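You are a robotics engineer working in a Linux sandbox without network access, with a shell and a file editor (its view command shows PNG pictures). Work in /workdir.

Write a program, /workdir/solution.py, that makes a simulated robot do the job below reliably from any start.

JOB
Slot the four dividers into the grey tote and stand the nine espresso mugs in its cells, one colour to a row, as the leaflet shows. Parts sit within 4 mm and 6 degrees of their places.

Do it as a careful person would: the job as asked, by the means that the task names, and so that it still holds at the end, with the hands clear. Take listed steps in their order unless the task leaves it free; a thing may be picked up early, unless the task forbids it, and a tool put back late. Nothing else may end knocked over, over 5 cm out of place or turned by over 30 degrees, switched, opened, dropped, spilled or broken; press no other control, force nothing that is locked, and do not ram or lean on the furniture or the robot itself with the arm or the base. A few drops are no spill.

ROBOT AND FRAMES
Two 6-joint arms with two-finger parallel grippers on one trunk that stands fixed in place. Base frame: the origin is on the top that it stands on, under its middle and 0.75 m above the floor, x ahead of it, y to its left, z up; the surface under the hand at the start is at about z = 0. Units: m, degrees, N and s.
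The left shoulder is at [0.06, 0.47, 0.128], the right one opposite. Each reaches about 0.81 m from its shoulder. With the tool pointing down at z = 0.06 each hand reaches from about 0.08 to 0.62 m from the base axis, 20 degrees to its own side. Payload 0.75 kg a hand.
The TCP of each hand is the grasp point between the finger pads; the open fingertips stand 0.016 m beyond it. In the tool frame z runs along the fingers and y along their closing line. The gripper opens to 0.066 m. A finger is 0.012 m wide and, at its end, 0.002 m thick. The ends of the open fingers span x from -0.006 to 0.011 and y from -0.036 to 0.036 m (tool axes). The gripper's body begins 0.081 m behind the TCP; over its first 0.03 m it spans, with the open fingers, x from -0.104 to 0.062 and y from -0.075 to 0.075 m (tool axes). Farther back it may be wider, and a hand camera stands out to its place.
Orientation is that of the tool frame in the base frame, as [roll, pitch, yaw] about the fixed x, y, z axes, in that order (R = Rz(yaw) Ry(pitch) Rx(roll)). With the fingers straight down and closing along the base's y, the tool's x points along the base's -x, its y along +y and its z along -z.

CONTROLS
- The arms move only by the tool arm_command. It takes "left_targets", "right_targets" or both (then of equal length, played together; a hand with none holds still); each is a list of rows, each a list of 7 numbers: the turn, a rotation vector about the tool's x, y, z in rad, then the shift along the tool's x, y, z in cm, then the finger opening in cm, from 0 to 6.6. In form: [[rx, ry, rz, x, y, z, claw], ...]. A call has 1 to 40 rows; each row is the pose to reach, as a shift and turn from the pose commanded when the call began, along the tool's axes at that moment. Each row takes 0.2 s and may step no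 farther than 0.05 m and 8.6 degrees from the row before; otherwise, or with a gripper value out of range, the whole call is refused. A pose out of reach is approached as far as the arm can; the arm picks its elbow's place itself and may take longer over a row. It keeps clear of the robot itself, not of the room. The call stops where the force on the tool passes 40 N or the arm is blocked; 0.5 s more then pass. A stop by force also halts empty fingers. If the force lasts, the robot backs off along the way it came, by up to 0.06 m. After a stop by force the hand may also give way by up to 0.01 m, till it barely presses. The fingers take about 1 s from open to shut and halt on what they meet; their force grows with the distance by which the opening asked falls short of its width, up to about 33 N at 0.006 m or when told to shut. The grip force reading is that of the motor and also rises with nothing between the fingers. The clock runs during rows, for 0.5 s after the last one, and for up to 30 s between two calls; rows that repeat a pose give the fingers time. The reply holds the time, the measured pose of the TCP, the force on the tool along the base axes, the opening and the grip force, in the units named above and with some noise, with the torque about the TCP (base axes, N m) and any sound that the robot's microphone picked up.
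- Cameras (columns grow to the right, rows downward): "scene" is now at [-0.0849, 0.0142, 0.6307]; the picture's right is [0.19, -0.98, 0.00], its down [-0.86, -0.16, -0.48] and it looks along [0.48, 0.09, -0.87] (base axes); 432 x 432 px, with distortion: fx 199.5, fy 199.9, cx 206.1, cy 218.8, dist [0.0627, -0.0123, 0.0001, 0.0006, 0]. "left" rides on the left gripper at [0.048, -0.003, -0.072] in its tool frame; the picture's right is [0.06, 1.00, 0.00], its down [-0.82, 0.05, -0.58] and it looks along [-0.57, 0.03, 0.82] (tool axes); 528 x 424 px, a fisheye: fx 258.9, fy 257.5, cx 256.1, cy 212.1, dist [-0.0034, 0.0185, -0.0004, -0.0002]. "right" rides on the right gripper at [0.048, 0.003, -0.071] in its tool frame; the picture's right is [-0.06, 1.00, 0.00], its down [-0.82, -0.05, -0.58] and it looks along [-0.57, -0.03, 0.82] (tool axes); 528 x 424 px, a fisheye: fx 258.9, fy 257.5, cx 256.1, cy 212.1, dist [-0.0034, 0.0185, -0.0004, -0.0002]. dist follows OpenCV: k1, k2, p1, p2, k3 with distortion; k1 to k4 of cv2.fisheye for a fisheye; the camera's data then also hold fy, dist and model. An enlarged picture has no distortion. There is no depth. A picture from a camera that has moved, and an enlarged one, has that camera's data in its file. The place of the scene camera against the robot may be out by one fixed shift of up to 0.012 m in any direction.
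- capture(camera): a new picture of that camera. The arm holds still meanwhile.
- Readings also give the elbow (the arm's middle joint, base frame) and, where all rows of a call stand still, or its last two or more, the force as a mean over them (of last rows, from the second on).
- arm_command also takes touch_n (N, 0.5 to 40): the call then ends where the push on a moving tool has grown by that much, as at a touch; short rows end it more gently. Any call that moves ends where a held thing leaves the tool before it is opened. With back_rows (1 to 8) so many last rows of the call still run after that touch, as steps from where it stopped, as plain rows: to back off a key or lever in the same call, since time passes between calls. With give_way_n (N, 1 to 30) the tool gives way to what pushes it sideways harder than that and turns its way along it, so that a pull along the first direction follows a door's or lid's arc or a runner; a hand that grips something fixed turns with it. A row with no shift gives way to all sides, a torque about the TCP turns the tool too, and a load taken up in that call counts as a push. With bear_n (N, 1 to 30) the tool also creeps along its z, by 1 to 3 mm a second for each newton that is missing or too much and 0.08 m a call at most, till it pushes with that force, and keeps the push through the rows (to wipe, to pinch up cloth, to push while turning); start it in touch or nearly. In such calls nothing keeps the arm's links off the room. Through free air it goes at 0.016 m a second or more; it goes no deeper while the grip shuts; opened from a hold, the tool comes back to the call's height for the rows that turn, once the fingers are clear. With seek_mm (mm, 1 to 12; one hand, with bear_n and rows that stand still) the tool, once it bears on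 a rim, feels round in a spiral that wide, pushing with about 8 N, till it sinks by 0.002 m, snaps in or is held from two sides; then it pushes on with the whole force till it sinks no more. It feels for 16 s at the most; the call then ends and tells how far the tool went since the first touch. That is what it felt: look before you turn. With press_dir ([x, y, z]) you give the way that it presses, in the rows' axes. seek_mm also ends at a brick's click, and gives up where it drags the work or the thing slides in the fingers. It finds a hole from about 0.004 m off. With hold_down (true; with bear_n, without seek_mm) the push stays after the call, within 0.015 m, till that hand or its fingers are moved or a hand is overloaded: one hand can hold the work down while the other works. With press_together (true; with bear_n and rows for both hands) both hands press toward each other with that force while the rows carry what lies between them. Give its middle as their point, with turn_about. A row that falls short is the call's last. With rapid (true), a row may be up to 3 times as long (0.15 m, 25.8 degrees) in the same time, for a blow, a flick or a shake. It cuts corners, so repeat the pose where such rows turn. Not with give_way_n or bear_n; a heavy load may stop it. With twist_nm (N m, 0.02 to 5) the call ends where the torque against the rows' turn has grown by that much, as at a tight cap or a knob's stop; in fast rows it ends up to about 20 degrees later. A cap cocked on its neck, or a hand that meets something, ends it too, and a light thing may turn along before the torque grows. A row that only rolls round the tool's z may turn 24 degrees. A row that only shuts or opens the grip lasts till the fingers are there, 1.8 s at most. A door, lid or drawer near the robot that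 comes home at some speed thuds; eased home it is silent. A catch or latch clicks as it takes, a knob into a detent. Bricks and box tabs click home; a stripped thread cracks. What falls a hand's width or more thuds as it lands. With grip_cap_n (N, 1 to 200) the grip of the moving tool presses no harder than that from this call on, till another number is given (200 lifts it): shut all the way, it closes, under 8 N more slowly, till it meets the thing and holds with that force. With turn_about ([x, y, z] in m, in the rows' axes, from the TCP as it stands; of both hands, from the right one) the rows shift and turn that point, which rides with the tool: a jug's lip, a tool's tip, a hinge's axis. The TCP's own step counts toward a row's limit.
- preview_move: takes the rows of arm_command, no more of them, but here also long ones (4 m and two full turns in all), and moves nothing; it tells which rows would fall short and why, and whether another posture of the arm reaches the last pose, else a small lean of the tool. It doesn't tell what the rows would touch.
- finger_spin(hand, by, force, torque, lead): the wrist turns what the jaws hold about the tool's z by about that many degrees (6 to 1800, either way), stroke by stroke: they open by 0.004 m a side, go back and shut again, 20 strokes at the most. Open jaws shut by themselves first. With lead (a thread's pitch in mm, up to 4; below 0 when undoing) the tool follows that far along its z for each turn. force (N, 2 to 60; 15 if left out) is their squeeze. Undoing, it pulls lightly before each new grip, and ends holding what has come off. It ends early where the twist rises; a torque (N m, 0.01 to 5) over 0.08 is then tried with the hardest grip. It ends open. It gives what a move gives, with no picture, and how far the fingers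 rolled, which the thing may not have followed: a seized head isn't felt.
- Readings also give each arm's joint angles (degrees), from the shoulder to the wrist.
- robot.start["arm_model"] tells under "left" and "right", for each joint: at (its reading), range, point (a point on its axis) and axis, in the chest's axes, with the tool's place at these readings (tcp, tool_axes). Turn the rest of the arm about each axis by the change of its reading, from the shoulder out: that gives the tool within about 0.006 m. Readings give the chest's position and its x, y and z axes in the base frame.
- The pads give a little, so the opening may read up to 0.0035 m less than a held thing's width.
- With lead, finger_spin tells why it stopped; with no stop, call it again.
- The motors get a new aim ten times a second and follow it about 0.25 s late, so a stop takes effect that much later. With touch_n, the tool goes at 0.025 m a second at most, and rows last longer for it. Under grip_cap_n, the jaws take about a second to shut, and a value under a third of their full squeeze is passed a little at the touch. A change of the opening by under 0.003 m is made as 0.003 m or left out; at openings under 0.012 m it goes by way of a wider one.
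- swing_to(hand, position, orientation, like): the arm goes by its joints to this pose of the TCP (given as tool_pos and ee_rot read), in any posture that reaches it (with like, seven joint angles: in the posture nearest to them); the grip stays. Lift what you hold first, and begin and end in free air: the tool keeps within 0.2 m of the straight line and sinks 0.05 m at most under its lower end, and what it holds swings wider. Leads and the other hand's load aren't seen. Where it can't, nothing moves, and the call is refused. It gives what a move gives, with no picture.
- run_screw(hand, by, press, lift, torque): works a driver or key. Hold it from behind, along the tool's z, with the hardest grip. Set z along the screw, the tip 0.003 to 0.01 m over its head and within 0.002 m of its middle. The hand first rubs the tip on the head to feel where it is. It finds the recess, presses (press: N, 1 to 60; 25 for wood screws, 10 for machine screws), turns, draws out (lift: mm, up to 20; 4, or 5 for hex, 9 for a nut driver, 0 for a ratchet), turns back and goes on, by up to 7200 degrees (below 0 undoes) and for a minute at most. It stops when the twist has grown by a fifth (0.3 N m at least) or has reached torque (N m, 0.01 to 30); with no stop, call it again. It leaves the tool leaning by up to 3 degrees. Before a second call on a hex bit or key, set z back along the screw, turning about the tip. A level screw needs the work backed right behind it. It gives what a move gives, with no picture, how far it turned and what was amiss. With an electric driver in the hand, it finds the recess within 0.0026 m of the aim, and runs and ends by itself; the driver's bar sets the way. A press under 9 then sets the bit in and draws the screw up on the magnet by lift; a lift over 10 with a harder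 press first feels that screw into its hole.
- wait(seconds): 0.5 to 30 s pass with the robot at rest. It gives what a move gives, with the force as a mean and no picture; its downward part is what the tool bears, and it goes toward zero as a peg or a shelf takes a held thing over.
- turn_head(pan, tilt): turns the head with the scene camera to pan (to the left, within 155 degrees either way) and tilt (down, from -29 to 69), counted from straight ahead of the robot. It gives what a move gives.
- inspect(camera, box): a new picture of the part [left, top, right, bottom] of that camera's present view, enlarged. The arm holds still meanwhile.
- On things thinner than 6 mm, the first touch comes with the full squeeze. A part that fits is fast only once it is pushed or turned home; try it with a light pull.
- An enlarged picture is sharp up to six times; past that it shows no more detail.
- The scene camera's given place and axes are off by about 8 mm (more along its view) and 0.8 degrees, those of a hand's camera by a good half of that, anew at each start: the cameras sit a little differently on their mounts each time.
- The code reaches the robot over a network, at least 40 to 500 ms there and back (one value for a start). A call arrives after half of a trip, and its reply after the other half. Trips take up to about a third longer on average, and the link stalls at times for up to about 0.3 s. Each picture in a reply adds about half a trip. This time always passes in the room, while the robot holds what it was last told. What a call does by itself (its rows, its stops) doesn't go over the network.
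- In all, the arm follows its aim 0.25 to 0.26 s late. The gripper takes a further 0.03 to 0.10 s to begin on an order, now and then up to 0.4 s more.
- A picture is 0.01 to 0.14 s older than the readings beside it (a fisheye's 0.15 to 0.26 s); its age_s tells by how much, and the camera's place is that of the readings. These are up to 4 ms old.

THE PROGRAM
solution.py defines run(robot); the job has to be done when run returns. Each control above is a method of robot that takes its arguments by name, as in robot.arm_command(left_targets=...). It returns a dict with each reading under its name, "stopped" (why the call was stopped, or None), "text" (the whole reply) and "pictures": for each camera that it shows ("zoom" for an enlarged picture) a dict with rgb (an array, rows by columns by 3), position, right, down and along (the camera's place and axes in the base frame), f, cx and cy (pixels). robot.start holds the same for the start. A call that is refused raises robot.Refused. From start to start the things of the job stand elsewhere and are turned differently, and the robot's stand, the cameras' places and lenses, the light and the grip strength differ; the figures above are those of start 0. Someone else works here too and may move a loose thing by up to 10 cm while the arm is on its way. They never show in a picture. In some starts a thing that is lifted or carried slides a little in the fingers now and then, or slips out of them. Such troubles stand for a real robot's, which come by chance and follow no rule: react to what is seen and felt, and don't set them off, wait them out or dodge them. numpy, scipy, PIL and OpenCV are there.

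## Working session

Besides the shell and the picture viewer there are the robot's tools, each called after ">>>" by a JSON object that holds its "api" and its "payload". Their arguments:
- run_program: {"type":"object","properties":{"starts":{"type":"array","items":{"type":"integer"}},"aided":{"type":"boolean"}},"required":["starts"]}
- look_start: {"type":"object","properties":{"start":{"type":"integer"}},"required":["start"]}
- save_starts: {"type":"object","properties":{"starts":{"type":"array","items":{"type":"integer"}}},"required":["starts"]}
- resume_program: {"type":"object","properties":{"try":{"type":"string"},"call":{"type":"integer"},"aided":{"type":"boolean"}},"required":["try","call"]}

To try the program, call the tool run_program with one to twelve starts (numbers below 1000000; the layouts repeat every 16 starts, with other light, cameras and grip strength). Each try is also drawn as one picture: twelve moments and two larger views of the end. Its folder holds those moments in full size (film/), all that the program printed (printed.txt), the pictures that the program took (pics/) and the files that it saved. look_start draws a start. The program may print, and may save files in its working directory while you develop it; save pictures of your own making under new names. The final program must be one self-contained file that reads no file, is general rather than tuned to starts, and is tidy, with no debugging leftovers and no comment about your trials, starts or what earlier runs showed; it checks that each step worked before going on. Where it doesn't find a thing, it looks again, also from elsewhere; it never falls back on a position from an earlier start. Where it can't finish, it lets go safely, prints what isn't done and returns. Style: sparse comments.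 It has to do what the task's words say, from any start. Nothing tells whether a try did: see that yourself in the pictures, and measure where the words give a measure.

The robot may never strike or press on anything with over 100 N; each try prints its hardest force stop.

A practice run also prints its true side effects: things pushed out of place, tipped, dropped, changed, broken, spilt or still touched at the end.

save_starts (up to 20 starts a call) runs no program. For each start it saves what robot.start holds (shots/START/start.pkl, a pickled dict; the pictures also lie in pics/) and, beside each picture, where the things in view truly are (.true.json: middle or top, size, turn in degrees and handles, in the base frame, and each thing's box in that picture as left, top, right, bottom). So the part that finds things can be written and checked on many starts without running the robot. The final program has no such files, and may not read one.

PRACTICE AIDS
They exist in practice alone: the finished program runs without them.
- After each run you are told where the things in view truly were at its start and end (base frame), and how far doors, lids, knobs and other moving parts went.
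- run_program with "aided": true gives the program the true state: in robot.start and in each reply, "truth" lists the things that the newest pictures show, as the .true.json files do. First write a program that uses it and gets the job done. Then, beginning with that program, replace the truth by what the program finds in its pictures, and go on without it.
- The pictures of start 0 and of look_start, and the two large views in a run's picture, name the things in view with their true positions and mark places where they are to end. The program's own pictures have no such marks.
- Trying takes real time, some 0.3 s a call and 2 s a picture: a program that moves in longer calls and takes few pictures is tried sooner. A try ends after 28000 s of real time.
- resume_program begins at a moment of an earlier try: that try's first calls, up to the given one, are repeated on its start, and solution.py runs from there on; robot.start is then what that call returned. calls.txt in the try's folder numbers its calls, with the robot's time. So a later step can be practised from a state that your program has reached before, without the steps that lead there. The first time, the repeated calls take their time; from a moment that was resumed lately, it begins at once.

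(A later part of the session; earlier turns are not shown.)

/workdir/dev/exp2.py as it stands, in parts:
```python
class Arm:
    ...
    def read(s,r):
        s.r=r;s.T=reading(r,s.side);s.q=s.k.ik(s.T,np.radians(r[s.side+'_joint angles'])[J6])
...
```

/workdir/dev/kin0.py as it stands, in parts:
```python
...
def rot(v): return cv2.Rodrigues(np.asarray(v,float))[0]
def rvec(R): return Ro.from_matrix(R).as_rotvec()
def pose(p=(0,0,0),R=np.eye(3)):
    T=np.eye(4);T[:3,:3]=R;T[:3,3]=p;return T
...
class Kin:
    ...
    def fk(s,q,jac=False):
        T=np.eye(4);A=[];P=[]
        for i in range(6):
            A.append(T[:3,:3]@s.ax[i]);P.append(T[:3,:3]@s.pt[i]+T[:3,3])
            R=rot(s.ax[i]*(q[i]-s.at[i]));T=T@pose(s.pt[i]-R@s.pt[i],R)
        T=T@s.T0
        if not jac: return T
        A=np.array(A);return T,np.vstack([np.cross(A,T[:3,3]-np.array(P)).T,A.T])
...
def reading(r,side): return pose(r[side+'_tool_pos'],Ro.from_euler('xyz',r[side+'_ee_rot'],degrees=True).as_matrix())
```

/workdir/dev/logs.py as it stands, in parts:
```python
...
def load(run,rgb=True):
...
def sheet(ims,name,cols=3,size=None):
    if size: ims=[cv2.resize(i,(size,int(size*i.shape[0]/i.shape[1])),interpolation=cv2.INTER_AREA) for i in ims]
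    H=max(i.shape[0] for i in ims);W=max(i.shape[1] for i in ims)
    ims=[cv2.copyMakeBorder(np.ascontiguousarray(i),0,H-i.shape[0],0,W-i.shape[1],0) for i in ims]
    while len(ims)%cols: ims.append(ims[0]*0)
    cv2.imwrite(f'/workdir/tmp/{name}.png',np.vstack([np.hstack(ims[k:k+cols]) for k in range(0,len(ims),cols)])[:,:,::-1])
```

View /workdir/tmp/a.png

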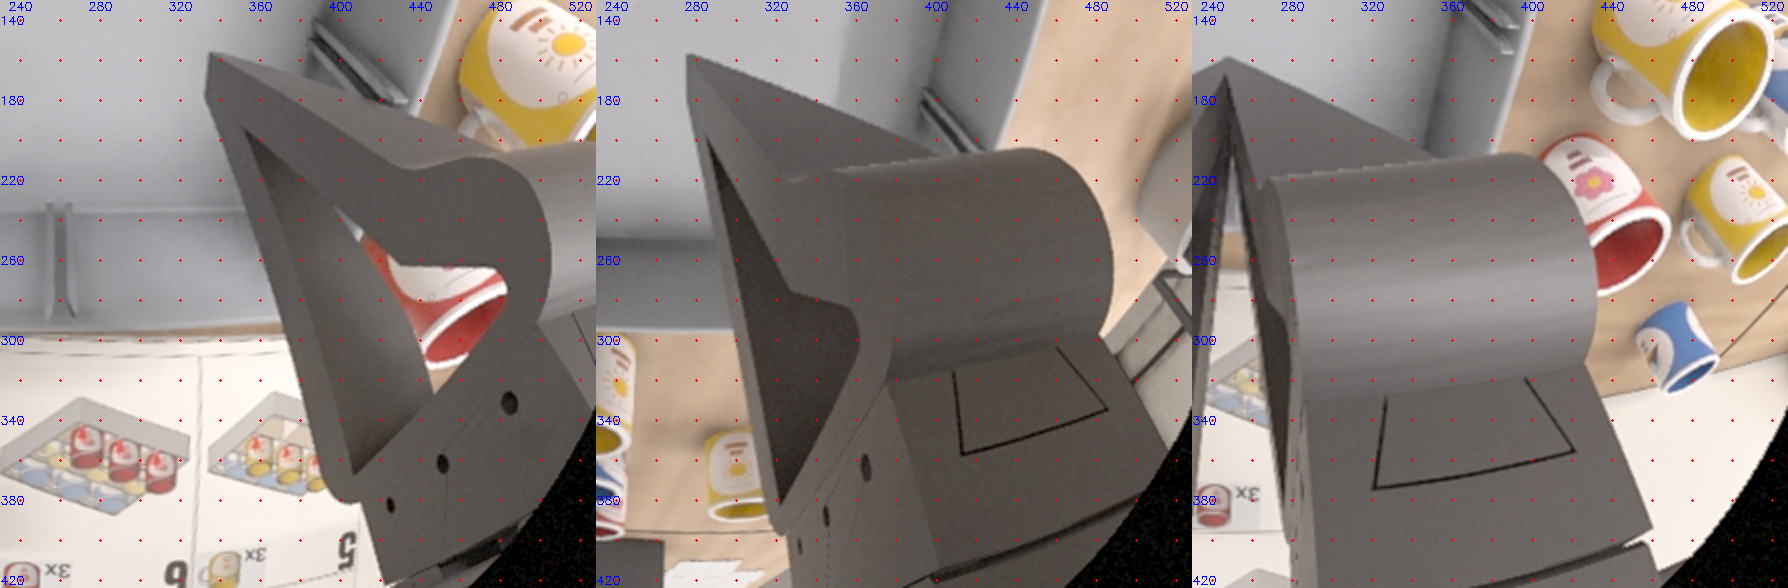

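```bash
cd /workdir/dev; python3 -c "
from logs import *
from kin0 import *
from scipy.optimize import least_squares
import pickle
M=[]
for i in range(16):
    s=pickle.load(open(f'../shots/{i}/start.pkl','rb'))
    row=[]
    for side in ('right','left'):
        p=s['pictures'][side];T=np.linalg.inv(reading(s,side))@pose(p['position'],np.array([p['right'],p['down'],p['along']]).T)
        row.append(np.r_[T[:3,3]*1e3,np.degrees(rvec(T[:3,:3]))])
    M.append(row)
    if i<4: print({k:p[k] for k in ('f','fy','cx','cy','dist')})
M=np.array(M);print(M.mean(0),M.std(0))
m=M.mean(0)[0];T=pose(m[:3]/1e3,rot(np.radians(m[3:])));Ti=np.linalg.inv(T)
def pr(P):
    c=Ti[:3,:3]@P+Ti[:3,3];r=np.hypot(*c[:2]);t=np.arctan2(r,c[2]);t=t*(1-.0034*t**2+.0185*t**4-.0004*t**6-.0002*t**8);return c[:2]/r*t*[258.9,257.5]+[256.1,212.1]
F={'A':{33:(334,156),10:(276,158),0:(248,159)},'B':{33:(332,178),10:(275,180)},'C':{33:(393,368),10:(317,388)},'D':{33:(468,208),10:(352,215),0:(267,220)},'E':{10:(448,204),0:(397,206)},'F':{10:(488,265),0:(432,268)},'G':{10:(482,298),0:(426,311)},'I':{0:(460,394),10:(515,357)},'rollbase':{33:(498,295),10:(376,320),0:(284,330)},'hole':{33:(407,367),10:(322,382)}}
for k,o in F.items():
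    r=least_squares(lambda P:np.concatenate([pr((P+[0,y,0])/1e3)-u for y,u in o.items()]),[5,5,-10.]);print(k,r.x.round(1),r.fun.round(1))
"
```

```text
{'f': 258.9, 'fy': 257.5, 'cx': 256.1, 'cy': 212.1, 'dist': array([-0.0034,  0.0185, -0.0004, -0.0002])}
{'f': 258.9, 'fy': 257.5, 'cx': 256.1, 'cy': 212.1, 'dist': array([-0.0034,  0.0185, -0.0004, -0.0002])}
{'f': 258.9, 'fy': 257.5, 'cx': 256.1, 'cy': 212.1, 'dist': array([-0.0034,  0.0185, -0.0004, -0.0002])}
{'f': 258.9, 'fy': 257.5, 'cx': 256.1, 'cy': 212.1, 'dist': array([-0.0034,  0.0185, -0.0004, -0.0002])}
[[ 47.5039   2.8814 -71.8099 -26.8801 -28.5139  90.2141]
 [ 47.4514  -2.9572 -70.321  -28.0953 -26.4359  83.6309]] [[0.4515 0.3147 0.2073 0.0693 0.0517 0.0626]
 [0.5766 0.4572 0.2206 0.0749 0.0767 0.0534]]
A [ 8.9 -2.2 18.4] [ 0.3  0.1 -0.9 -0.2  0.6  0.1]
B [-0.5 -2.5 17.9] [-0.  -0.1  0.   0.1]
C [-25.1   4.9 -51.3] [ 0.8  3.5 -0.4 -3.4]
D [ 27.5   3.6 -45.2] [ 3.3 -0.  -6.2  0.5  3.9 -0.6]
E [ 27.7  22.1 -43.8] [-0.  -0.3  0.   0.3]
F [ 26.2  22.3 -55.4] [-0.9 -4.   0.6  3.6]
G [ 22.2  21.8 -58.3] [-0.2 -0.8  0.2  0.7]
I [ 22.   21.8 -68.6] [-1.8 -4.7  2.7  5.1]
rollbase [ 20.8   4.8 -57.5] [ 2.1 -3.9 -5.2  1.9  3.4  1.1]
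hole [-16.6   4.9 -53.2] [-0.1 -0.4  0.   0.3]
```

```bash
mkdir -p /workdir/src; cd /workdir/src; cat > a_core.py <<'E'
"""Slots four dividers into the tote, then stands nine mugs in its cells."""
import cv2
import numpy as np
from scipy.spatial.transform import Rotation

X, Y, Z = np.eye(3)
DEG = np.pi / 180

# Tote frame: origin under its middle, x along the long side, y towards the blue row.
TOTE = np.array([.245, .227, .056])
WALL, FLOOR = .004, .004
PITCH = np.array([.080, .074])
ROWS = (('blue', 1), ('yellow', 0), ('red', -1))
MUG_OFFSET, HANDLE_TURN = np.array([-.0038, -.0031]), 39.5 * DEG

# Divider frame: origin at the middle of its top edge, x along it.
LENGTH = {'long': .235, 'short': .217}
BOARD_T, BOARD_H, RACK_TOP = .003, .046, .051

# Mug frame: origin at the middle of its rim, x towards the handle.
MUG_R, MUG_H = .028, .060


def rot(v):
    return cv2.Rodrigues(np.array(v, float))[0]


def rotvec(R):
    return Rotation.from_matrix(R).as_rotvec()


def pose(p=(0, 0, 0), R=np.eye(3)):
    T = np.eye(4)
    T[:3, :3], T[:3, 3] = R, p
    return T


def flat(x, y, z, yaw=0.):
    return pose((x, y, z), rot(Z * yaw))


def inv(T):
    return pose(-T[:3, :3].T @ T[:3, 3], T[:3, :3].T)


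def apply(T, P):
    return np.asarray(P) @ T[:3, :3].T + T[:3, 3]


def nudged(T, twist):
    return pose(T[:3, 3] + twist[:3], rot(twist[3:]) @ T[:3, :3])


def raised(T, dz):
    return pose(T[:3, 3] + Z * dz, T[:3, :3])


def gap(A, B):
    """The shift and turn, in base axes, that take pose A to pose B."""
    return np.r_[B[:3, 3] - A[:3, 3], rotvec(B[:3, :3] @ A[:3, :3].T)]


def yaw_of(T):
    return np.arctan2(T[1, 0], T[0, 0])


def wrap(a, period=2 * np.pi):
    return (a + period / 2) % period - period / 2


def norm(v):
    return np.linalg.norm(v, axis=-1)


def unit(v):
    return v / np.maximum(norm(v), 1e-12)[..., None]


def spread(shift, turn, axes=np.eye(3)):
    """Square root of a pose covariance from deviations (m, degrees) along the given axes."""
    s = np.r_[np.broadcast_to(shift, 3), np.broadcast_to(turn, 3) * DEG]
    return (np.kron(np.eye(2), axes) * s)[:, s > 0]


E
cat > b_fit.py <<'E'
class Body:
    """A pose to be fitted: a guess and the square root of its covariance."""

    def __init__(self, T, root=np.zeros((6, 0)), shape=None):
        self.shape = shape
        self.reset(T, root)

    def reset(self, T, root=np.zeros((6, 0))):
        self.T, self.guess, self.root = T.copy(), T.copy(), root
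        self.cov = root @ root.T
        return self


class View(Body):
    """A picture and the pose of the camera that took it."""

    def __init__(self, pic):
        axes = Rotation.from_matrix(np.array([pic['right'], pic['down'], pic['along']]).T)
        super().__init__(pose(pic['position'], axes.as_matrix()))
        self.told = self.T.copy()
        self.rgb = np.asarray(pic['rgb'])
        self.log = np.log(cv2.GaussianBlur(self.rgb.astype(np.float32), (0, 0), .6) + 12)
        self.focal = np.array([pic['f'], pic.get('fy', pic['f'])])
        self.centre = np.array([pic['cx'], pic['cy']]) - .5
        self.fisheye = pic.get('model') == 'fisheye'
        self.dist = np.asarray(pic.get('dist', np.zeros(5)))
        h, w = self.rgb.shape[:2]
        self.free = np.zeros((h, w), np.uint8)
        self.free[2:-2, 2:-2] = 1
        if self.fisheye:
            v, u = np.mgrid[:h, :w]
            self.free[np.hypot(u - self.centre[0], v - self.centre[1]) > 1.06 * self.focal[0]] = 0

    def lens(self, C):
        k = self.dist
        if self.fisheye:
            r = np.maximum(norm(C[..., :2]), 1e-9)
            t = np.minimum(np.arctan2(r, C[..., 2]), 1.7)
            xy = C[..., :2] * (t * np.polyval([*k[::-1], 1], t * t) / r)[..., None]
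        else:
            xy = C[..., :2] / np.maximum(C[..., 2:], 1e-3)
            r2 = np.minimum((xy ** 2).sum(-1, keepdims=True), 4)
            xy = xy * (1 + k[0] * r2 + k[1] * r2 ** 2 + 2 * (xy @ k[[3, 2]])[..., None]) + r2 * k[[3, 2]]
        return xy * self.focal + self.centre

    def project(self, P):
        return self.lens(apply(inv(self.T), P))

    def sample(self, image, uv):
        m = np.clip(uv, -9, 9999).astype(np.float32).reshape(-1, uv.shape[-2], 2)
        out = cv2.remap(image, m, None, cv2.INTER_LINEAR)
        return out.reshape(uv.shape[:-1] + image.shape[2:])

    def block(self, corners, margin):
        """Marks the picture of a convex solid as hidden."""
        C = apply(inv(self.T), corners)
        t = np.linspace(0, 1, 9)[:, None, None, None]
        C = (C[None, :, None] * t + C[None, None] * (1 - t)).reshape(-1, 3)
        C = C[C[:, 2] > .003]
        if len(C):
            hull = cv2.convexHull(np.clip(self.lens(C), -5000, 5000).astype(np.int32))
            cv2.fillConvexPoly(self.free, hull, 0)
            cv2.polylines(self.free, [hull], True, 0, 2 * margin)


# Cues: how log red, green and blue change on leaving a shape across its outline.
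BLUISH = np.array([1., 0, -1])
BROWNISH = -BLUISH
BRIGHT = -np.ones(3) / 3
WHITISH = np.array([0, -.3, -.7])
DARK = -BRIGHT
ANY = np.zeros(3)


def edge(P, along, out, cue, radius=0., weight=1.):
    """Edge samples as rows: point, direction, outward side, cue, rounding radius, weight."""
    rows = np.empty((len(P), 14))
    rows[:, :3], rows[:, 3:6], rows[:, 6:9], rows[:, 9:12] = P, along, out, cue
    rows[:, 12], rows[:, 13] = radius, weight
    return rows


def line(a, b, out, cue, radius=0., weight=1., step=.006):
    a, b = np.asarray(a, float), np.asarray(b, float)
    n = max(2, int(norm(b - a) / step))
    return edge(a + (b - a) * (np.arange(n)[:, None] + .5) / n, unit(b - a), out, cue, radius, weight)


def behind_box(eye, P, low, high):
    d = eye - P
    d[np.abs(d) < 1e-9] = 1e-9
    a, b = (np.asarray(low) - P) / d, (np.asarray(high) - P) / d
    enter, leave = np.minimum(a, b).max(1), np.maximum(a, b).min(1)
    return (enter < leave) & (leave > .003 / norm(d)) & (enter < 1)


class Matches:
    """Image edges found across the outline of one body in one view."""

    def __init__(self, view, body, others, reach):
        self.view, self.body = view, body
        eye = view.T[:3, 3]
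        E = body.shape.edges(apply(inv(body.T), eye))
        P, R = apply(body.T, E[:, :3]), body.T[:3, :3]
        along, ray = E[:, 3:6] @ R.T, unit(P - eye)
        side = unit(np.cross(along, ray))
        side *= np.sign((side * (E[:, 6:9] @ R.T)).sum(1))[:, None]
        P = P + side * E[:, 12:13]
        uv = view.project(P)
        keep = view.sample(view.free, uv) > 0
        keep &= ((P - eye) @ view.T[:3, 2] > .01) & (norm(np.cross(along, ray)) > .2)
        for other in others:
            if other is not body:
                back = inv(other.T)
                keep &= ~other.shape.hides(apply(back, eye), apply(back, P))
        P, E, uv, along, side = (a[keep] for a in (P, E, uv, along, side))
        self.count, self.P, self.uv, self.weight = len(P), P, uv, E[:, 13]
        if not self.count:
            return
        D = np.stack([(view.project(P + 1e-5 * a) - uv) / 1e-5 for a in np.eye(3)], -1)
        tangent = unit(np.einsum('nij,nj->ni', D, along))
        normal = tangent[:, ::-1] * [1, -1]
        normal *= np.sign(np.einsum('ni,nij,nj->n', normal, D, side))[:, None]
        g = np.einsum('ni,nij->nj', normal, D)
        self.normal = normal
        self.jac = {body: np.c_[g, np.cross(P - body.T[:3, 3], g)] @ body.root,
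                    view: -np.c_[g, np.cross(P - eye, g)] @ view.root}
        self.noise = np.hypot(.45, .00025 * norm(g))
        sway = np.sqrt(sum((j ** 2).sum(1) for j in self.jac.values()))
        span = int(np.clip(reach * sway.max() + 4 * self.noise.max(), 5, 70))
        steps = np.arange(-span - 2, span + 3)
        grid = uv[:, None] + steps[:, None] * normal[:, None]
        profile = sum(view.sample(view.log, grid + k * tangent[:, None]) for k in (-1.5, 0, 1.5)) / 3
        slope = profile[:, 2:] - profile[:, :-2]
        cue = E[:, 9:12]
        slope = np.where(cue.any(1)[:, None], np.einsum('nsc,nc->ns', slope, cue), norm(slope) / 1.7)
        a, b, c = slope[:, :-2], slope[:, 1:-1], slope[:, 2:]
        peak = (b > a) & (b >= c) & (b > .02) & (view.sample(view.free, grid[:, 2:-2]) > 0)
        score = np.where(peak, b * b / (b * b + .08 ** 2), 0)
        place = steps[2:-2] + (a - c) / np.minimum(2 * (a - 2 * b + c), -1e-9) * peak
        best = np.argsort(-score, 1)[:, :6]
        self.score, self.place = np.take_along_axis(score, best, 1), np.take_along_axis(place, best, 1)


def align(pairs, others=(), starts=60):
    """Fits the poses of views and bodies to image edges; gives each pair's (share matched, samples)."""
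    movers = list(dict.fromkeys(b for pair in pairs for b in pair))
    cuts = np.cumsum([0] + [b.root.shape[1] for b in movers])
    part = {b: slice(i, j) for b, i, j in zip(movers, cuts, cuts[1:])}
    solids = list(dict.fromkeys([body for _, body in pairs] + list(others)))
    n, rng = cuts[-1], np.random.default_rng(0)
    z = np.zeros(n)
    result = {pair: (0., 0) for pair in pairs}
    for b in movers:
        b.T = b.guess.copy()
    for reach, tries in ((3., starts), (.5, starts // 3), (0, 1), (0, 1)):
        found = [m for m in (Matches(*pair, solids, reach) for pair in pairs) if m.count]
        if not found:
            break
        J = np.zeros((sum(m.count for m in found), n))
        ends = np.cumsum([0] + [m.count for m in found])
        for m, i, j in zip(found, ends, ends[1:]):
            for b, block in m.jac.items():
                J[i:j, part[b]] = block
        place, score, noise, weight = (np.concatenate([getattr(m, k) for m in found])
                                       for k in ('place', 'score', 'noise', 'weight'))
        dz = rng.normal(size=(tries * 12, n)) * reach / 3
        dz[0] = 0

        def fitness(dz, blur):
            r = place - (dz @ J.T)[..., None]
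            w = score * np.exp(-.5 * (r / blur[:, None]) ** 2)
            return w.max(2) @ weight - ((z + dz) ** 2).sum(1), r, w

        wide = reach * norm(J) / 10
        dz = dz[np.argsort(-fitness(dz, 2 * noise + wide)[0])[:tries]] if tries > 1 else dz[:1]
        for k in (1, 1, .7, .5, .35, .2, .1, 0, 0):
            blur = 1.5 * noise + k * (wide + noise)
            _, r, w = fitness(dz, blur)
            w *= (weight / blur ** 2)[:, None] / (w.sum(2, keepdims=True) + .15)
            H = (J.T * w.sum(2)[:, None]) @ J + np.eye(n)
            dz = dz + np.linalg.solve(H, ((w * r).sum(2) @ J - z - dz)[..., None])[..., 0]
        value, _, w = fitness(dz, 1.5 * noise)
        k = np.argmax(value)
        z = z + dz[k]
        cov = np.linalg.inv(H[k])
        for b in movers:
            b.T = nudged(b.guess, b.root @ z[part[b]])
            b.cov = b.root @ cov[part[b], part[b]] @ b.root.T
        result = {pair: (0., 0) for pair in pairs}
        for m, i, j in zip(found, ends, ends[1:]):
            result[m.view, m.body] = (np.average(w[k, i:j].max(1), weights=m.weight), m.count)
    return result


E
cat > c_shapes.py <<'E'
class ToteShape:
    ROUND = .0015

    def edges(self, eye):
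        rows = []
        for axis, across in ((0, 1), (1, 0)):
            half = np.eye(3)[across] * (TOTE[across] / 2 - .007)
            for out in np.eye(3)[axis] * [[1], [-1]]:
                mid = out * (TOTE[axis] / 2 - self.ROUND)
                if eye @ out < TOTE[axis] / 2:
                    mid, side = mid + Z * (TOTE[2] - self.ROUND), out + Z
                else:
                    mid, side = mid + Z * self.ROUND, out - Z
                rows.append(line(mid - half, mid + half, side, BLUISH, self.ROUND))
        return np.vstack(rows)

    def hides(self, eye, P):
        hidden = np.zeros(len(P), bool)
        for axis in (0, 1):
            for sign in (1, -1):
                low, high = TOTE * [-.5, -.5, 0], TOTE * [.5, .5, 1]
                low[axis], high[axis] = sorted((sign * TOTE[axis] / 2, sign * (TOTE[axis] / 2 - WALL)))
                hidden |= behind_box(eye, P, low, high)
        return hidden


# Corners of the finger on the tool's +y side, from its pad.
FINGER_TIP = np.array([[6, 0, 16], [-6, 0, 16], [6, 2, 16], [-6, 2, 16], [-26, 4, -53], [-26, 24, -53],
                       [20, 24, -42], [20, 4, -42]]) / 1000
FINGER_ROOT = np.array([[x, y, z] for x, z in ((26, -45), (25, -57), (20, -72), (-26, -53), (-26, -81))
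                        for y in (4, 25)]) / 1000
PALM = np.array([[x, y, z] for x in (-.035, .035) for y in (-.075, .075) for z in (-.078, -.115)])


def finger_solids(opening):
    return [(part + Y * opening / 2) * [1, sign, 1] for part in (FINGER_TIP, FINGER_ROOT) for sign in (1, -1)]


E
cd ../dev; cat > lib.py <<'E'
import sys,glob,pickle,json,time
for f in sorted(glob.glob('/workdir/src/*.py')): exec(compile(open(f).read(),f,'exec'))
from logs import load,sheet
np.set_printoptions(precision=2,suppress=True,linewidth=200)
def draw(view,bodies,others=(),scale=1,mask=True):
    im=cv2.resize(view.rgb,None,fx=scale,fy=scale,interpolation=cv2.INTER_CUBIC)
    if mask:
        cs,_=cv2.findContours(cv2.resize(view.free,None,fx=scale,fy=scale,interpolation=0),cv2.RETR_LIST,cv2.CHAIN_APPROX_SIMPLE);cv2.drawContours(im,cs,-1,(0,120,255),1)
    for b in bodies:
        m=Matches(view,b,list(bodies)+list(others),0)
        if not m.count: continue
        w=(m.score*np.exp(-.5*(m.place/(1.5*m.noise[:,None]))**2)).max(1)
        for u,k in zip(m.uv,w):
            cv2.circle(im,tuple(int(x) for x in ((u+.5)*scale-.5)*16),16,(0,255,0) if k>.3 else (255,0,255),-1,cv2.LINE_AA,4)
    return im
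def tw(d): return np.r_[d[:3]*1e3,d[3:]/DEG]
def truth(r,name): return [t for t in r.get('truth',[]) if name in t['name']]
def rd(r,side): return pose(r[side+'_tool_pos'],Rotation.from_euler('xyz',r[side+'_ee_rot'],degrees=True).as_matrix())
E
cat > t1.py <<'E'
from lib import *
out=[]
for run in ['005_start0','005_start5']:
    L=load(run);ims=[];last={}
    for n,kw,r in L:
        for s in ('left','right'):
            if s+'_tool_pos' in r: last[s]=r
        t=truth(r,'grey tote')
        if t: T=flat(*t[0]['centre'][:2],0,t[0]['yaw']*DEG)
        if n=='note': lastnote=kw
        if n=='capture' and kw['camera']!='scene':
            side=kw['camera'];v=View(r['pictures'][side]);tool=rd(last[side],side)
            for S in finger_solids(last[side][side+'_grip_width']): v.block(apply(tool,S),7)
            v.reset(v.told,spread(.008,2.5));b=Body(T,shape=ToteShape())
            t0=time.time();res=align([(v,b)],starts=90);dt=time.time()-t0
            d=gap(v.told,v.T)
            out.append(dict(run=run,side=side,told=v.told,T=v.T,cov=v.cov,note=lastnote,res=res[v,b],tool=tool))
            if len(ims)<14 or 32<=len(ims)<40: print(side[0],lastnote['tag'],tw(d),'sd',tw(np.sqrt(np.diag(v.cov)))[[0,3]],'%.2f %d'%res[v,b],'%.1fs'%dt) if run[-1]=='0' else 0
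            ims.append(draw(v,[b]))
    if run[-1]=='0': sheet(ims[1:13:2],'a',3)
pickle.dump(out,open('/workdir/tmp/fits.pkl','wb'))
E
python3 t1.py
```

```text
r go [-9.37 17.54  1.84  2.17 -1.92  3.24] sd [1.25 1.43] 0.85 54 0.0s
r go [ 1.72  7.    1.43  0.75 -0.72  3.08] sd [7.49 1.04] 0.82 44 0.0s
r go [-5.45  6.19 -0.81  0.92 -1.93  3.22] sd [1.14 0.18] 0.88 107 0.1s
r go [-6.58  8.86 -0.    0.76 -1.9   3.18] sd [0.46 0.3 ] 0.79 104 0.1s
r go [-6.19  7.59 -0.27  1.09 -1.67  3.16] sd [0.71 0.2 ] 0.87 98 0.0s
r go [-4.95  7.69  0.69  0.83 -1.61  3.18] sd [0.63 0.16] 0.82 91 0.0s
r go [-7.8   7.31  0.15  1.28 -1.67  3.37] sd [1.05 1.74] 0.85 66 0.0s
r go [-6.14  8.72 -0.06  0.88 -1.81  3.03] sd [0.42 0.17] 0.80 94 0.0s
r go [-5.56  7.63 -0.8   0.96 -1.56  3.33] sd [1.44 0.25] 0.82 94 0.0s
r go [-4.86  7.49 -0.24  1.05 -1.77  3.01] sd [1.52 0.26] 0.85 103 0.0s
r go [ 0.23 10.2   2.26 -0.06 -0.87  3.21] sd [4.12 0.68] 0.85 78 0.0s
r go [-3.28  7.87 -0.2   0.97 -1.55  2.72] sd [2.2  0.39] 0.89 83 0.0s
r go [-1.96  5.79  4.4   1.01 -1.18  3.32] sd [3.47 0.36] 0.83 46 0.0s
r go [-4.51  5.19 -1.43  1.56 -1.63  2.98] sd [1.44 1.35] 0.91 85 0.0s
l go [-5.98 -3.74 -1.01 -1.72 -0.2   0.1 ] sd [0.77 0.31] 0.86 93 0.1s
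l go [-7.61 -2.32 -1.76 -1.57 -0.08  0.15] sd [0.34 0.22] 0.86 103 0.1s
l go [-8.79  0.3  -4.22 -1.16 -0.39  0.21] sd [1.73 0.25] 0.90 104 0.1s
l go [-1.21  3.98 -2.98 -0.98  0.15  0.2 ] sd [1.11 0.19] 0.92 86 0.1s
l go [-0.88 -2.82 -3.65 -1.35  0.32  0.57] sd [6.94 0.74] 0.82 43 0.0s
l go [-0.5   3.82 -2.44 -0.8   0.27  0.25] sd [2.17 0.29] 0.91 70 0.0s
l go [ 1.69  4.02 -2.96 -1.03  0.34  0.24] sd [1.7  0.16] 0.88 116 0.1s
l go [-7.42 -2.25 -2.62 -1.5  -0.15 -0.01] sd [0.69 0.25] 0.87 89 0.1s
```

View /workdir/tmp/a.png

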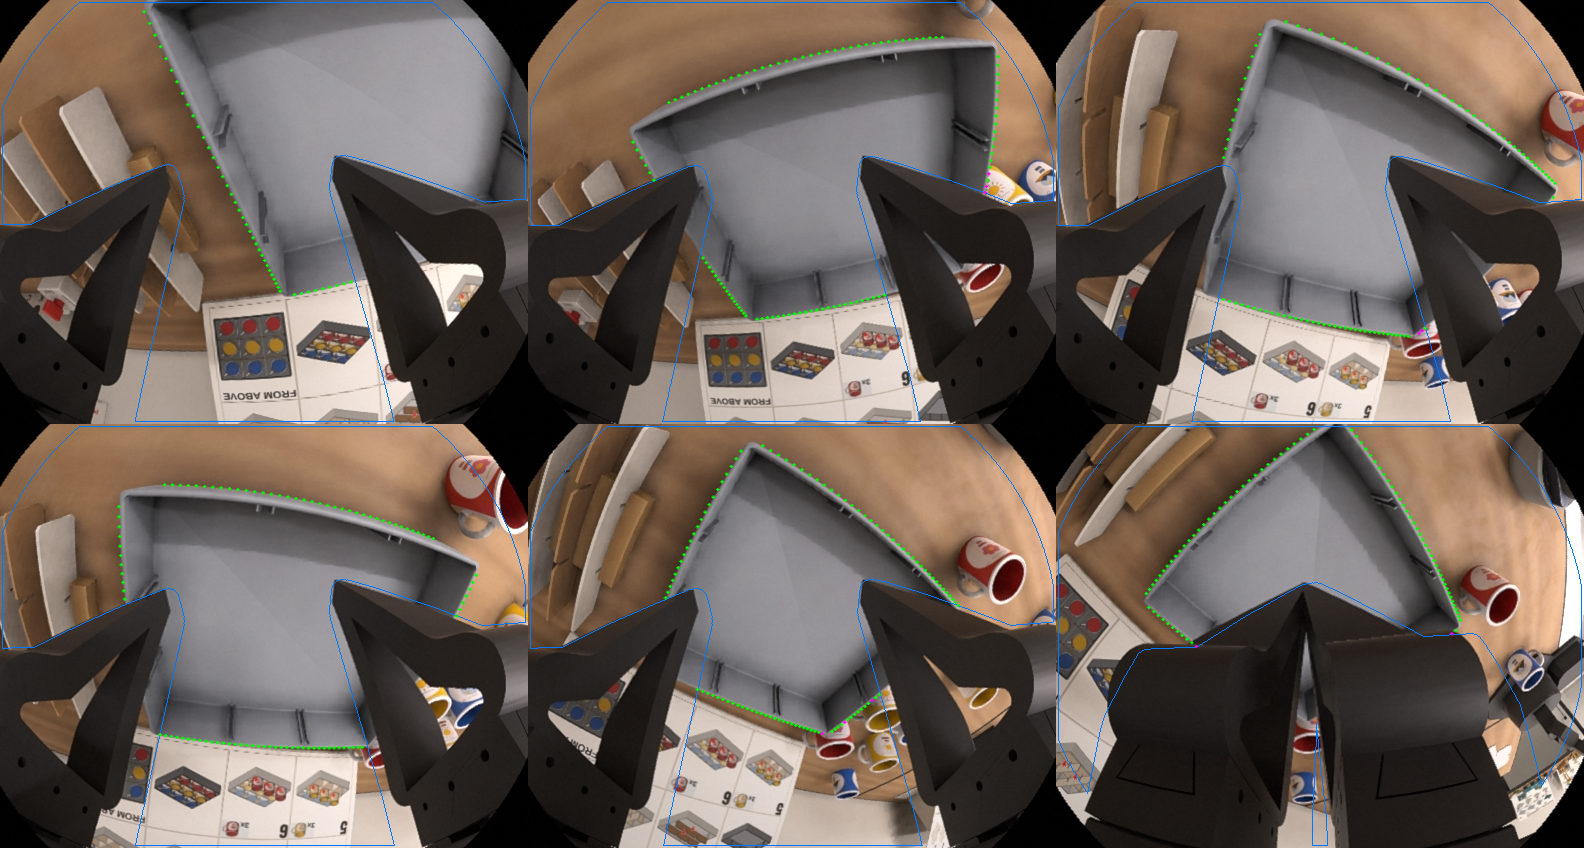

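```bash
cd /workdir/dev; cat > t2.py <<'E'
from lib import *
import kin0
F=pickle.load(open('/workdir/tmp/fits.pkl','rb'))
for run in ['005_start0','005_start5']:
  L=load(run,False)
  for side in ('right','left'):
    k=kin0.Kin(L[0][2],side);D=[f for f in F if f['run']==run and f['side']==side][1:]
    notes=[kw for n,kw,r in L if n=='note' and kw['side']==side]
    sg=np.zeros(6);S={}
    for a,b in zip(notes,notes[1:]):
        sg=np.clip(sg+(b['q']-a['q'])/(.15*DEG),-1,1);S[tuple(b['q'])]=sg.copy()
    for name in ['offs','offs+back']:
      A=[];y=[];W=[]
      for f in D:
        q=f['note']['q'];T,J=k.fk(q,True);c=f['told'];arm=c[:3,3]-T[:3,3]
        Jc=np.vstack([J[:3]+np.cross(J[3:].T,arm).T,J[3:]])
        base=np.vstack([np.c_[np.eye(3)*.003,np.cross(np.eye(3),c[:3,3]-[.35,0,0]).T*.5*DEG],np.c_[np.zeros((3,3)),np.eye(3)*.5*DEG]])
        cols=[Jc*2*DEG,base,spread(.003,.4,c[:3,:3])]
        if name!='offs': cols.append(Jc*S[tuple(q)]*.3*DEG)
        A.append(np.hstack(cols));d=gap(c,f['T'])
        P0=np.linalg.inv(spread(.008,2.5)@spread(.008,2.5).T);I=np.linalg.inv(f['cov'])-P0
        I=(I+I.T)/2+1e-3*P0;Cm=np.linalg.inv(I);dm=Cm@np.linalg.inv(f['cov'])@d
        y.append(dm);W.append(np.linalg.inv(Cm+spread(.0003,.08)@spread(.0003,.08).T))
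      H=np.eye(A[0].shape[1])+sum(a.T@w@a for a,w in zip(A,W));x=np.linalg.solve(H,sum(a.T@w@b for a,w,b in zip(A,W,y)))
      res=np.array([tw(spread(.002,.5)@spread(.002,.5).T@np.linalg.inv(np.linalg.inv(w)+spread(.002,.5)@spread(.002,.5).T)@(b-a@x)) for a,w,b in zip(A,W,y)])
      chi=np.mean([(b-a@x)@w@(b-a@x) for a,w,b in zip(A,W,y)])
      print(run,side,name,'offs',x[:6]*2,'mount',x[12:15]*3,'back',x[18:]*.3,'\n    rms',res.std(0),'chi %.1f'%chi)
    print('   mount nominal',np.array([np.r_[(inv(f['tool'])@f['told'])[:3,3]*1e3,rotvec((inv(f['tool'])@f['told'])[:3,:3])/DEG] for f in D]).mean(0))
E
python3 t2.py
cat > t3.py <<'E'
from lib import *
from scipy.optimize import least_squares
class FS:
    def __init__(s,par,op=.066): s.par=par;s.op=op
    def edges(s,eye):
        A,H,A2,B,B2,C=s.par.reshape(-1,3)/1e3;rows=[]
        for sg in (1,-1):
            f=lambda p:(p+Y*s.op/2)*[1,sg,1]
            rows+=[line(f(A),f(H),X+Y*sg*.3,DARK,step=.002),line(f(A2),f(B),Z-Y*sg,DARK,step=.001),line(f(B2),f(C),-X-Y*sg,DARK,step=.003)]
        return np.vstack(rows)
    def hides(s,e,P): return np.zeros(len(P),bool)
par=np.array([[6.5,2.5,14],[17,18,-27],[5,0,16],[-3,0,16],[-5,0,13],[-23,4,-42]],float).ravel()
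V=[]
for i in range(16):
    s=pickle.load(open(f'../shots/{i}/start.pkl','rb'))
    for side in ('right','left'):
        v=View(s['pictures'][side]);v.mount=inv(rd(s,side))@v.told;v.side=side;V.append(v)
for side in ('right','left'):
    m=[v.mount for v in V if v.side==side];M=pose(np.mean([a[:3,3] for a in m],0),Rotation.from_matrix([a[:3,:3] for a in m]).mean().as_matrix())
    for v in V:
        if v.side==side:v.mount=M
for it in range(6):
    data=[]
    for v in V:
        v.reset(v.mount,spread(.003,.3));b=Body(np.eye(4),shape=FS(par));r=align([(v,b)]);m=Matches(v,b,[],0)
        w=m.score*np.exp(-.5*(m.place/(4 if it<3 else 1.5))**2);k=w.argmax(1);i=np.arange(m.count)
        P=FS(par).edges(0)[:,:3];idx=[np.argmin(norm(P-p)) for p in m.P]
        data.append((v,np.array(idx),m.uv+m.normal*m.place[i,k][:,None],m.normal,w.max(1),r[v,b][0]))
    n0=[len(line(a,b,X,X,step=s)) for a,b,s in zip(par.reshape(-1,3)[::2]/1e3,par.reshape(-1,3)[1::2]/1e3,(.002,.001,.003))]
    def pts(p):
        Q=p.reshape(-1,3)/1e3;o=np.vstack([a+(b-a)*(np.arange(n)[:,None]+.5)/n for a,b,n in zip(Q[::2],Q[1::2],n0)])+Y*.033
        return np.vstack([o,o*[1,-1,1]])
    def f(x):
        P=pts(x[:18]);out=[(x[:18]-par0)/np.array([3,3,.1]*2+[3,.1,.1]*2+[3,.1,.1]+[3,3,.1])]
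        for j,(v,idx,u,n,w,_) in enumerate(data):
            d=x[18+6*j:24+6*j];T=nudged(v.mount,spread(.003,.3)@d);out+=[((v.lens(apply(inv(T),P[idx]))-u)*n).sum(1)*w/2,d]
        return np.concatenate(out)
    if it==0: par0=par.copy()
    x=least_squares(f,np.r_[par,np.zeros(6*len(V))],max_nfev=6).x;par=x[:18];d=x[18:].reshape(-1,6)*[3,3,3,.3,.3,.3]
    print(par.round(1).tolist(),np.mean([q[5] for q in data]).round(2),np.min([q[5] for q in data]).round(2))
print(d.mean(0),d.std(0),abs(d).max(0))
sheet([draw(v,[Body(np.eye(4),shape=FS(par))],mask=False,scale=2)[250:800] for v in V[:2]],'a',1)
E
python3 t3.py
```

```text
005_start0 right offs offs [ 0.8582  0.5835 -0.1056 -1.0322 -1.9909 -2.7269] mount [ 1.6619  2.4427 -2.1354] back [] 
    rms [0.3077 0.3532 0.2969 0.0937 0.0757 0.0728] chi 2.1
005_start0 right offs+back offs [ 0.8776  0.5253 -0.0644 -1.0475 -2.0041 -2.6943] mount [ 1.6454  2.4205 -2.0551] back [-0.0048  0.0128  0.0024 -0.0133 -0.0009 -0.0247] 
    rms [0.3009 0.3606 0.2988 0.0922 0.0728 0.0695] chi 2.0
   mount nominal [ 46.9973   2.8055 -71.8231 -26.8897 -28.4929  90.241 ]
005_start0 left offs offs [ 0.253  -0.0894  0.3289  0.3386 -1.2564  0.5052] mount [-0.0626 -5.3742 -1.924 ] back [] 
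    rms [0.3987 0.4056 0.2895 0.0889 0.1076 0.0488] chi 1.6
005_start0 left offs+back offs [ 0.2561 -0.0927  0.3709  0.3238 -1.2906  0.4884] mount [-0.0065 -5.3233 -1.9669] back [ 0.007  -0.0127 -0.0294  0.0031 -0.0204 -0.0426] 
    rms [0.3788 0.376  0.2863 0.0865 0.108  0.0387] chi 1.4
   mount nominal [ 47.0925  -2.7598 -70.3794 -28.0675 -26.4227  83.637 ]
005_start5 right offs offs [ 0.9746  0.882  -1.4753 -2.4891  0.744   2.7886] mount [-2.7796  1.1988 10.033 ] back [] 
    rms [2.3934 0.6957 0.4751 0.1399 0.1923 0.1424] chi 42.4
005_start5 right offs+back offs [ 1.0992  0.6139 -1.0881 -2.8498  0.3819  2.7834] mount [-2.9156  1.7662  8.4744] back [-0.1239 -0.0434 -0.0792 -0.0612  0.0077 -0.0755] 
    rms [2.2724 0.5705 0.563  0.1396 0.1695 0.1393] chi 37.4
   mount nominal [ 47.4714   3.1731 -71.8432 -26.8693 -28.5684  90.2728]
005_start5 left offs offs [-0.0371  0.1626  0.0181 -0.1618 -0.551  -0.6821] mount [-6.3294 -3.1475 -5.3008] back [] 
    rms [0.586  0.5234 0.4983 0.1276 0.1215 0.1125] chi 5.3
005_start5 left offs+back offs [-0.1464  0.076   0.2159 -0.0215 -0.5511 -0.7898] mount [-6.1917 -2.7668 -5.7537] back [ 0.0065  0.0071 -0.0435 -0.0135  0.0086 -0.0762] 
    rms [0.5722 0.5012 0.4967 0.13   0.123  0.0945] chi 4.3
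   mount nominal [ 47.451   -2.3893 -70.6397 -28.0797 -26.4667  83.7316]
[8.3, 2.8, 14.0, 18.4, 15.0, -27.0, 5.5, -0.0, 16.0, -2.5, -0.0, 16.0, -2.4, 0.0, 13.0, -19.8, 4.3, -42.0] 0.58 0.46
[8.8, 2.2, 14.0, 17.8, 17.5, -27.0, 4.9, -0.0, 16.0, -3.1, 0.0, 16.0, -2.1, 0.0, 13.0, -19.3, 4.2, -42.0] 0.89 0.77
[8.9, 2.1, 14.0, 17.8, 17.9, -27.0, 4.0, -0.1, 16.0, -2.5, 0.1, 16.0, -2.1, 0.0, 13.0, -19.3, 4.1, -42.0] 0.88 0.77
[9.1, 1.5, 14.0, 17.6, 18.4, -27.0, 3.0, -0.1, 16.0, -2.0, 0.0, 16.0, -2.1, 0.0, 13.0, -19.4, 4.2, -42.0] 0.89 0.76
[9.1, 1.5, 14.0, 17.6, 18.4, -27.0, 4.0, -0.1, 16.0, -2.6, 0.0, 16.0, -2.1, -0.0, 13.0, -19.3, 4.1, -42.0] 0.89 0.77
[9.1, 1.5, 14.0, 17.6, 18.4, -27.0, 4.2, -0.1, 16.0, -2.6, 0.0, 16.0, -2.1, 0.0, 13.0, -19.3, 4.2, -42.0] 0.88 0.77
[-0.29 -0.41 -0.02  0.01 -0.   -0.06] [3.48 2.26 4.56 0.13 0.09 0.17] [7.68 6.94 9.24 0.26 0.15 0.39]
```

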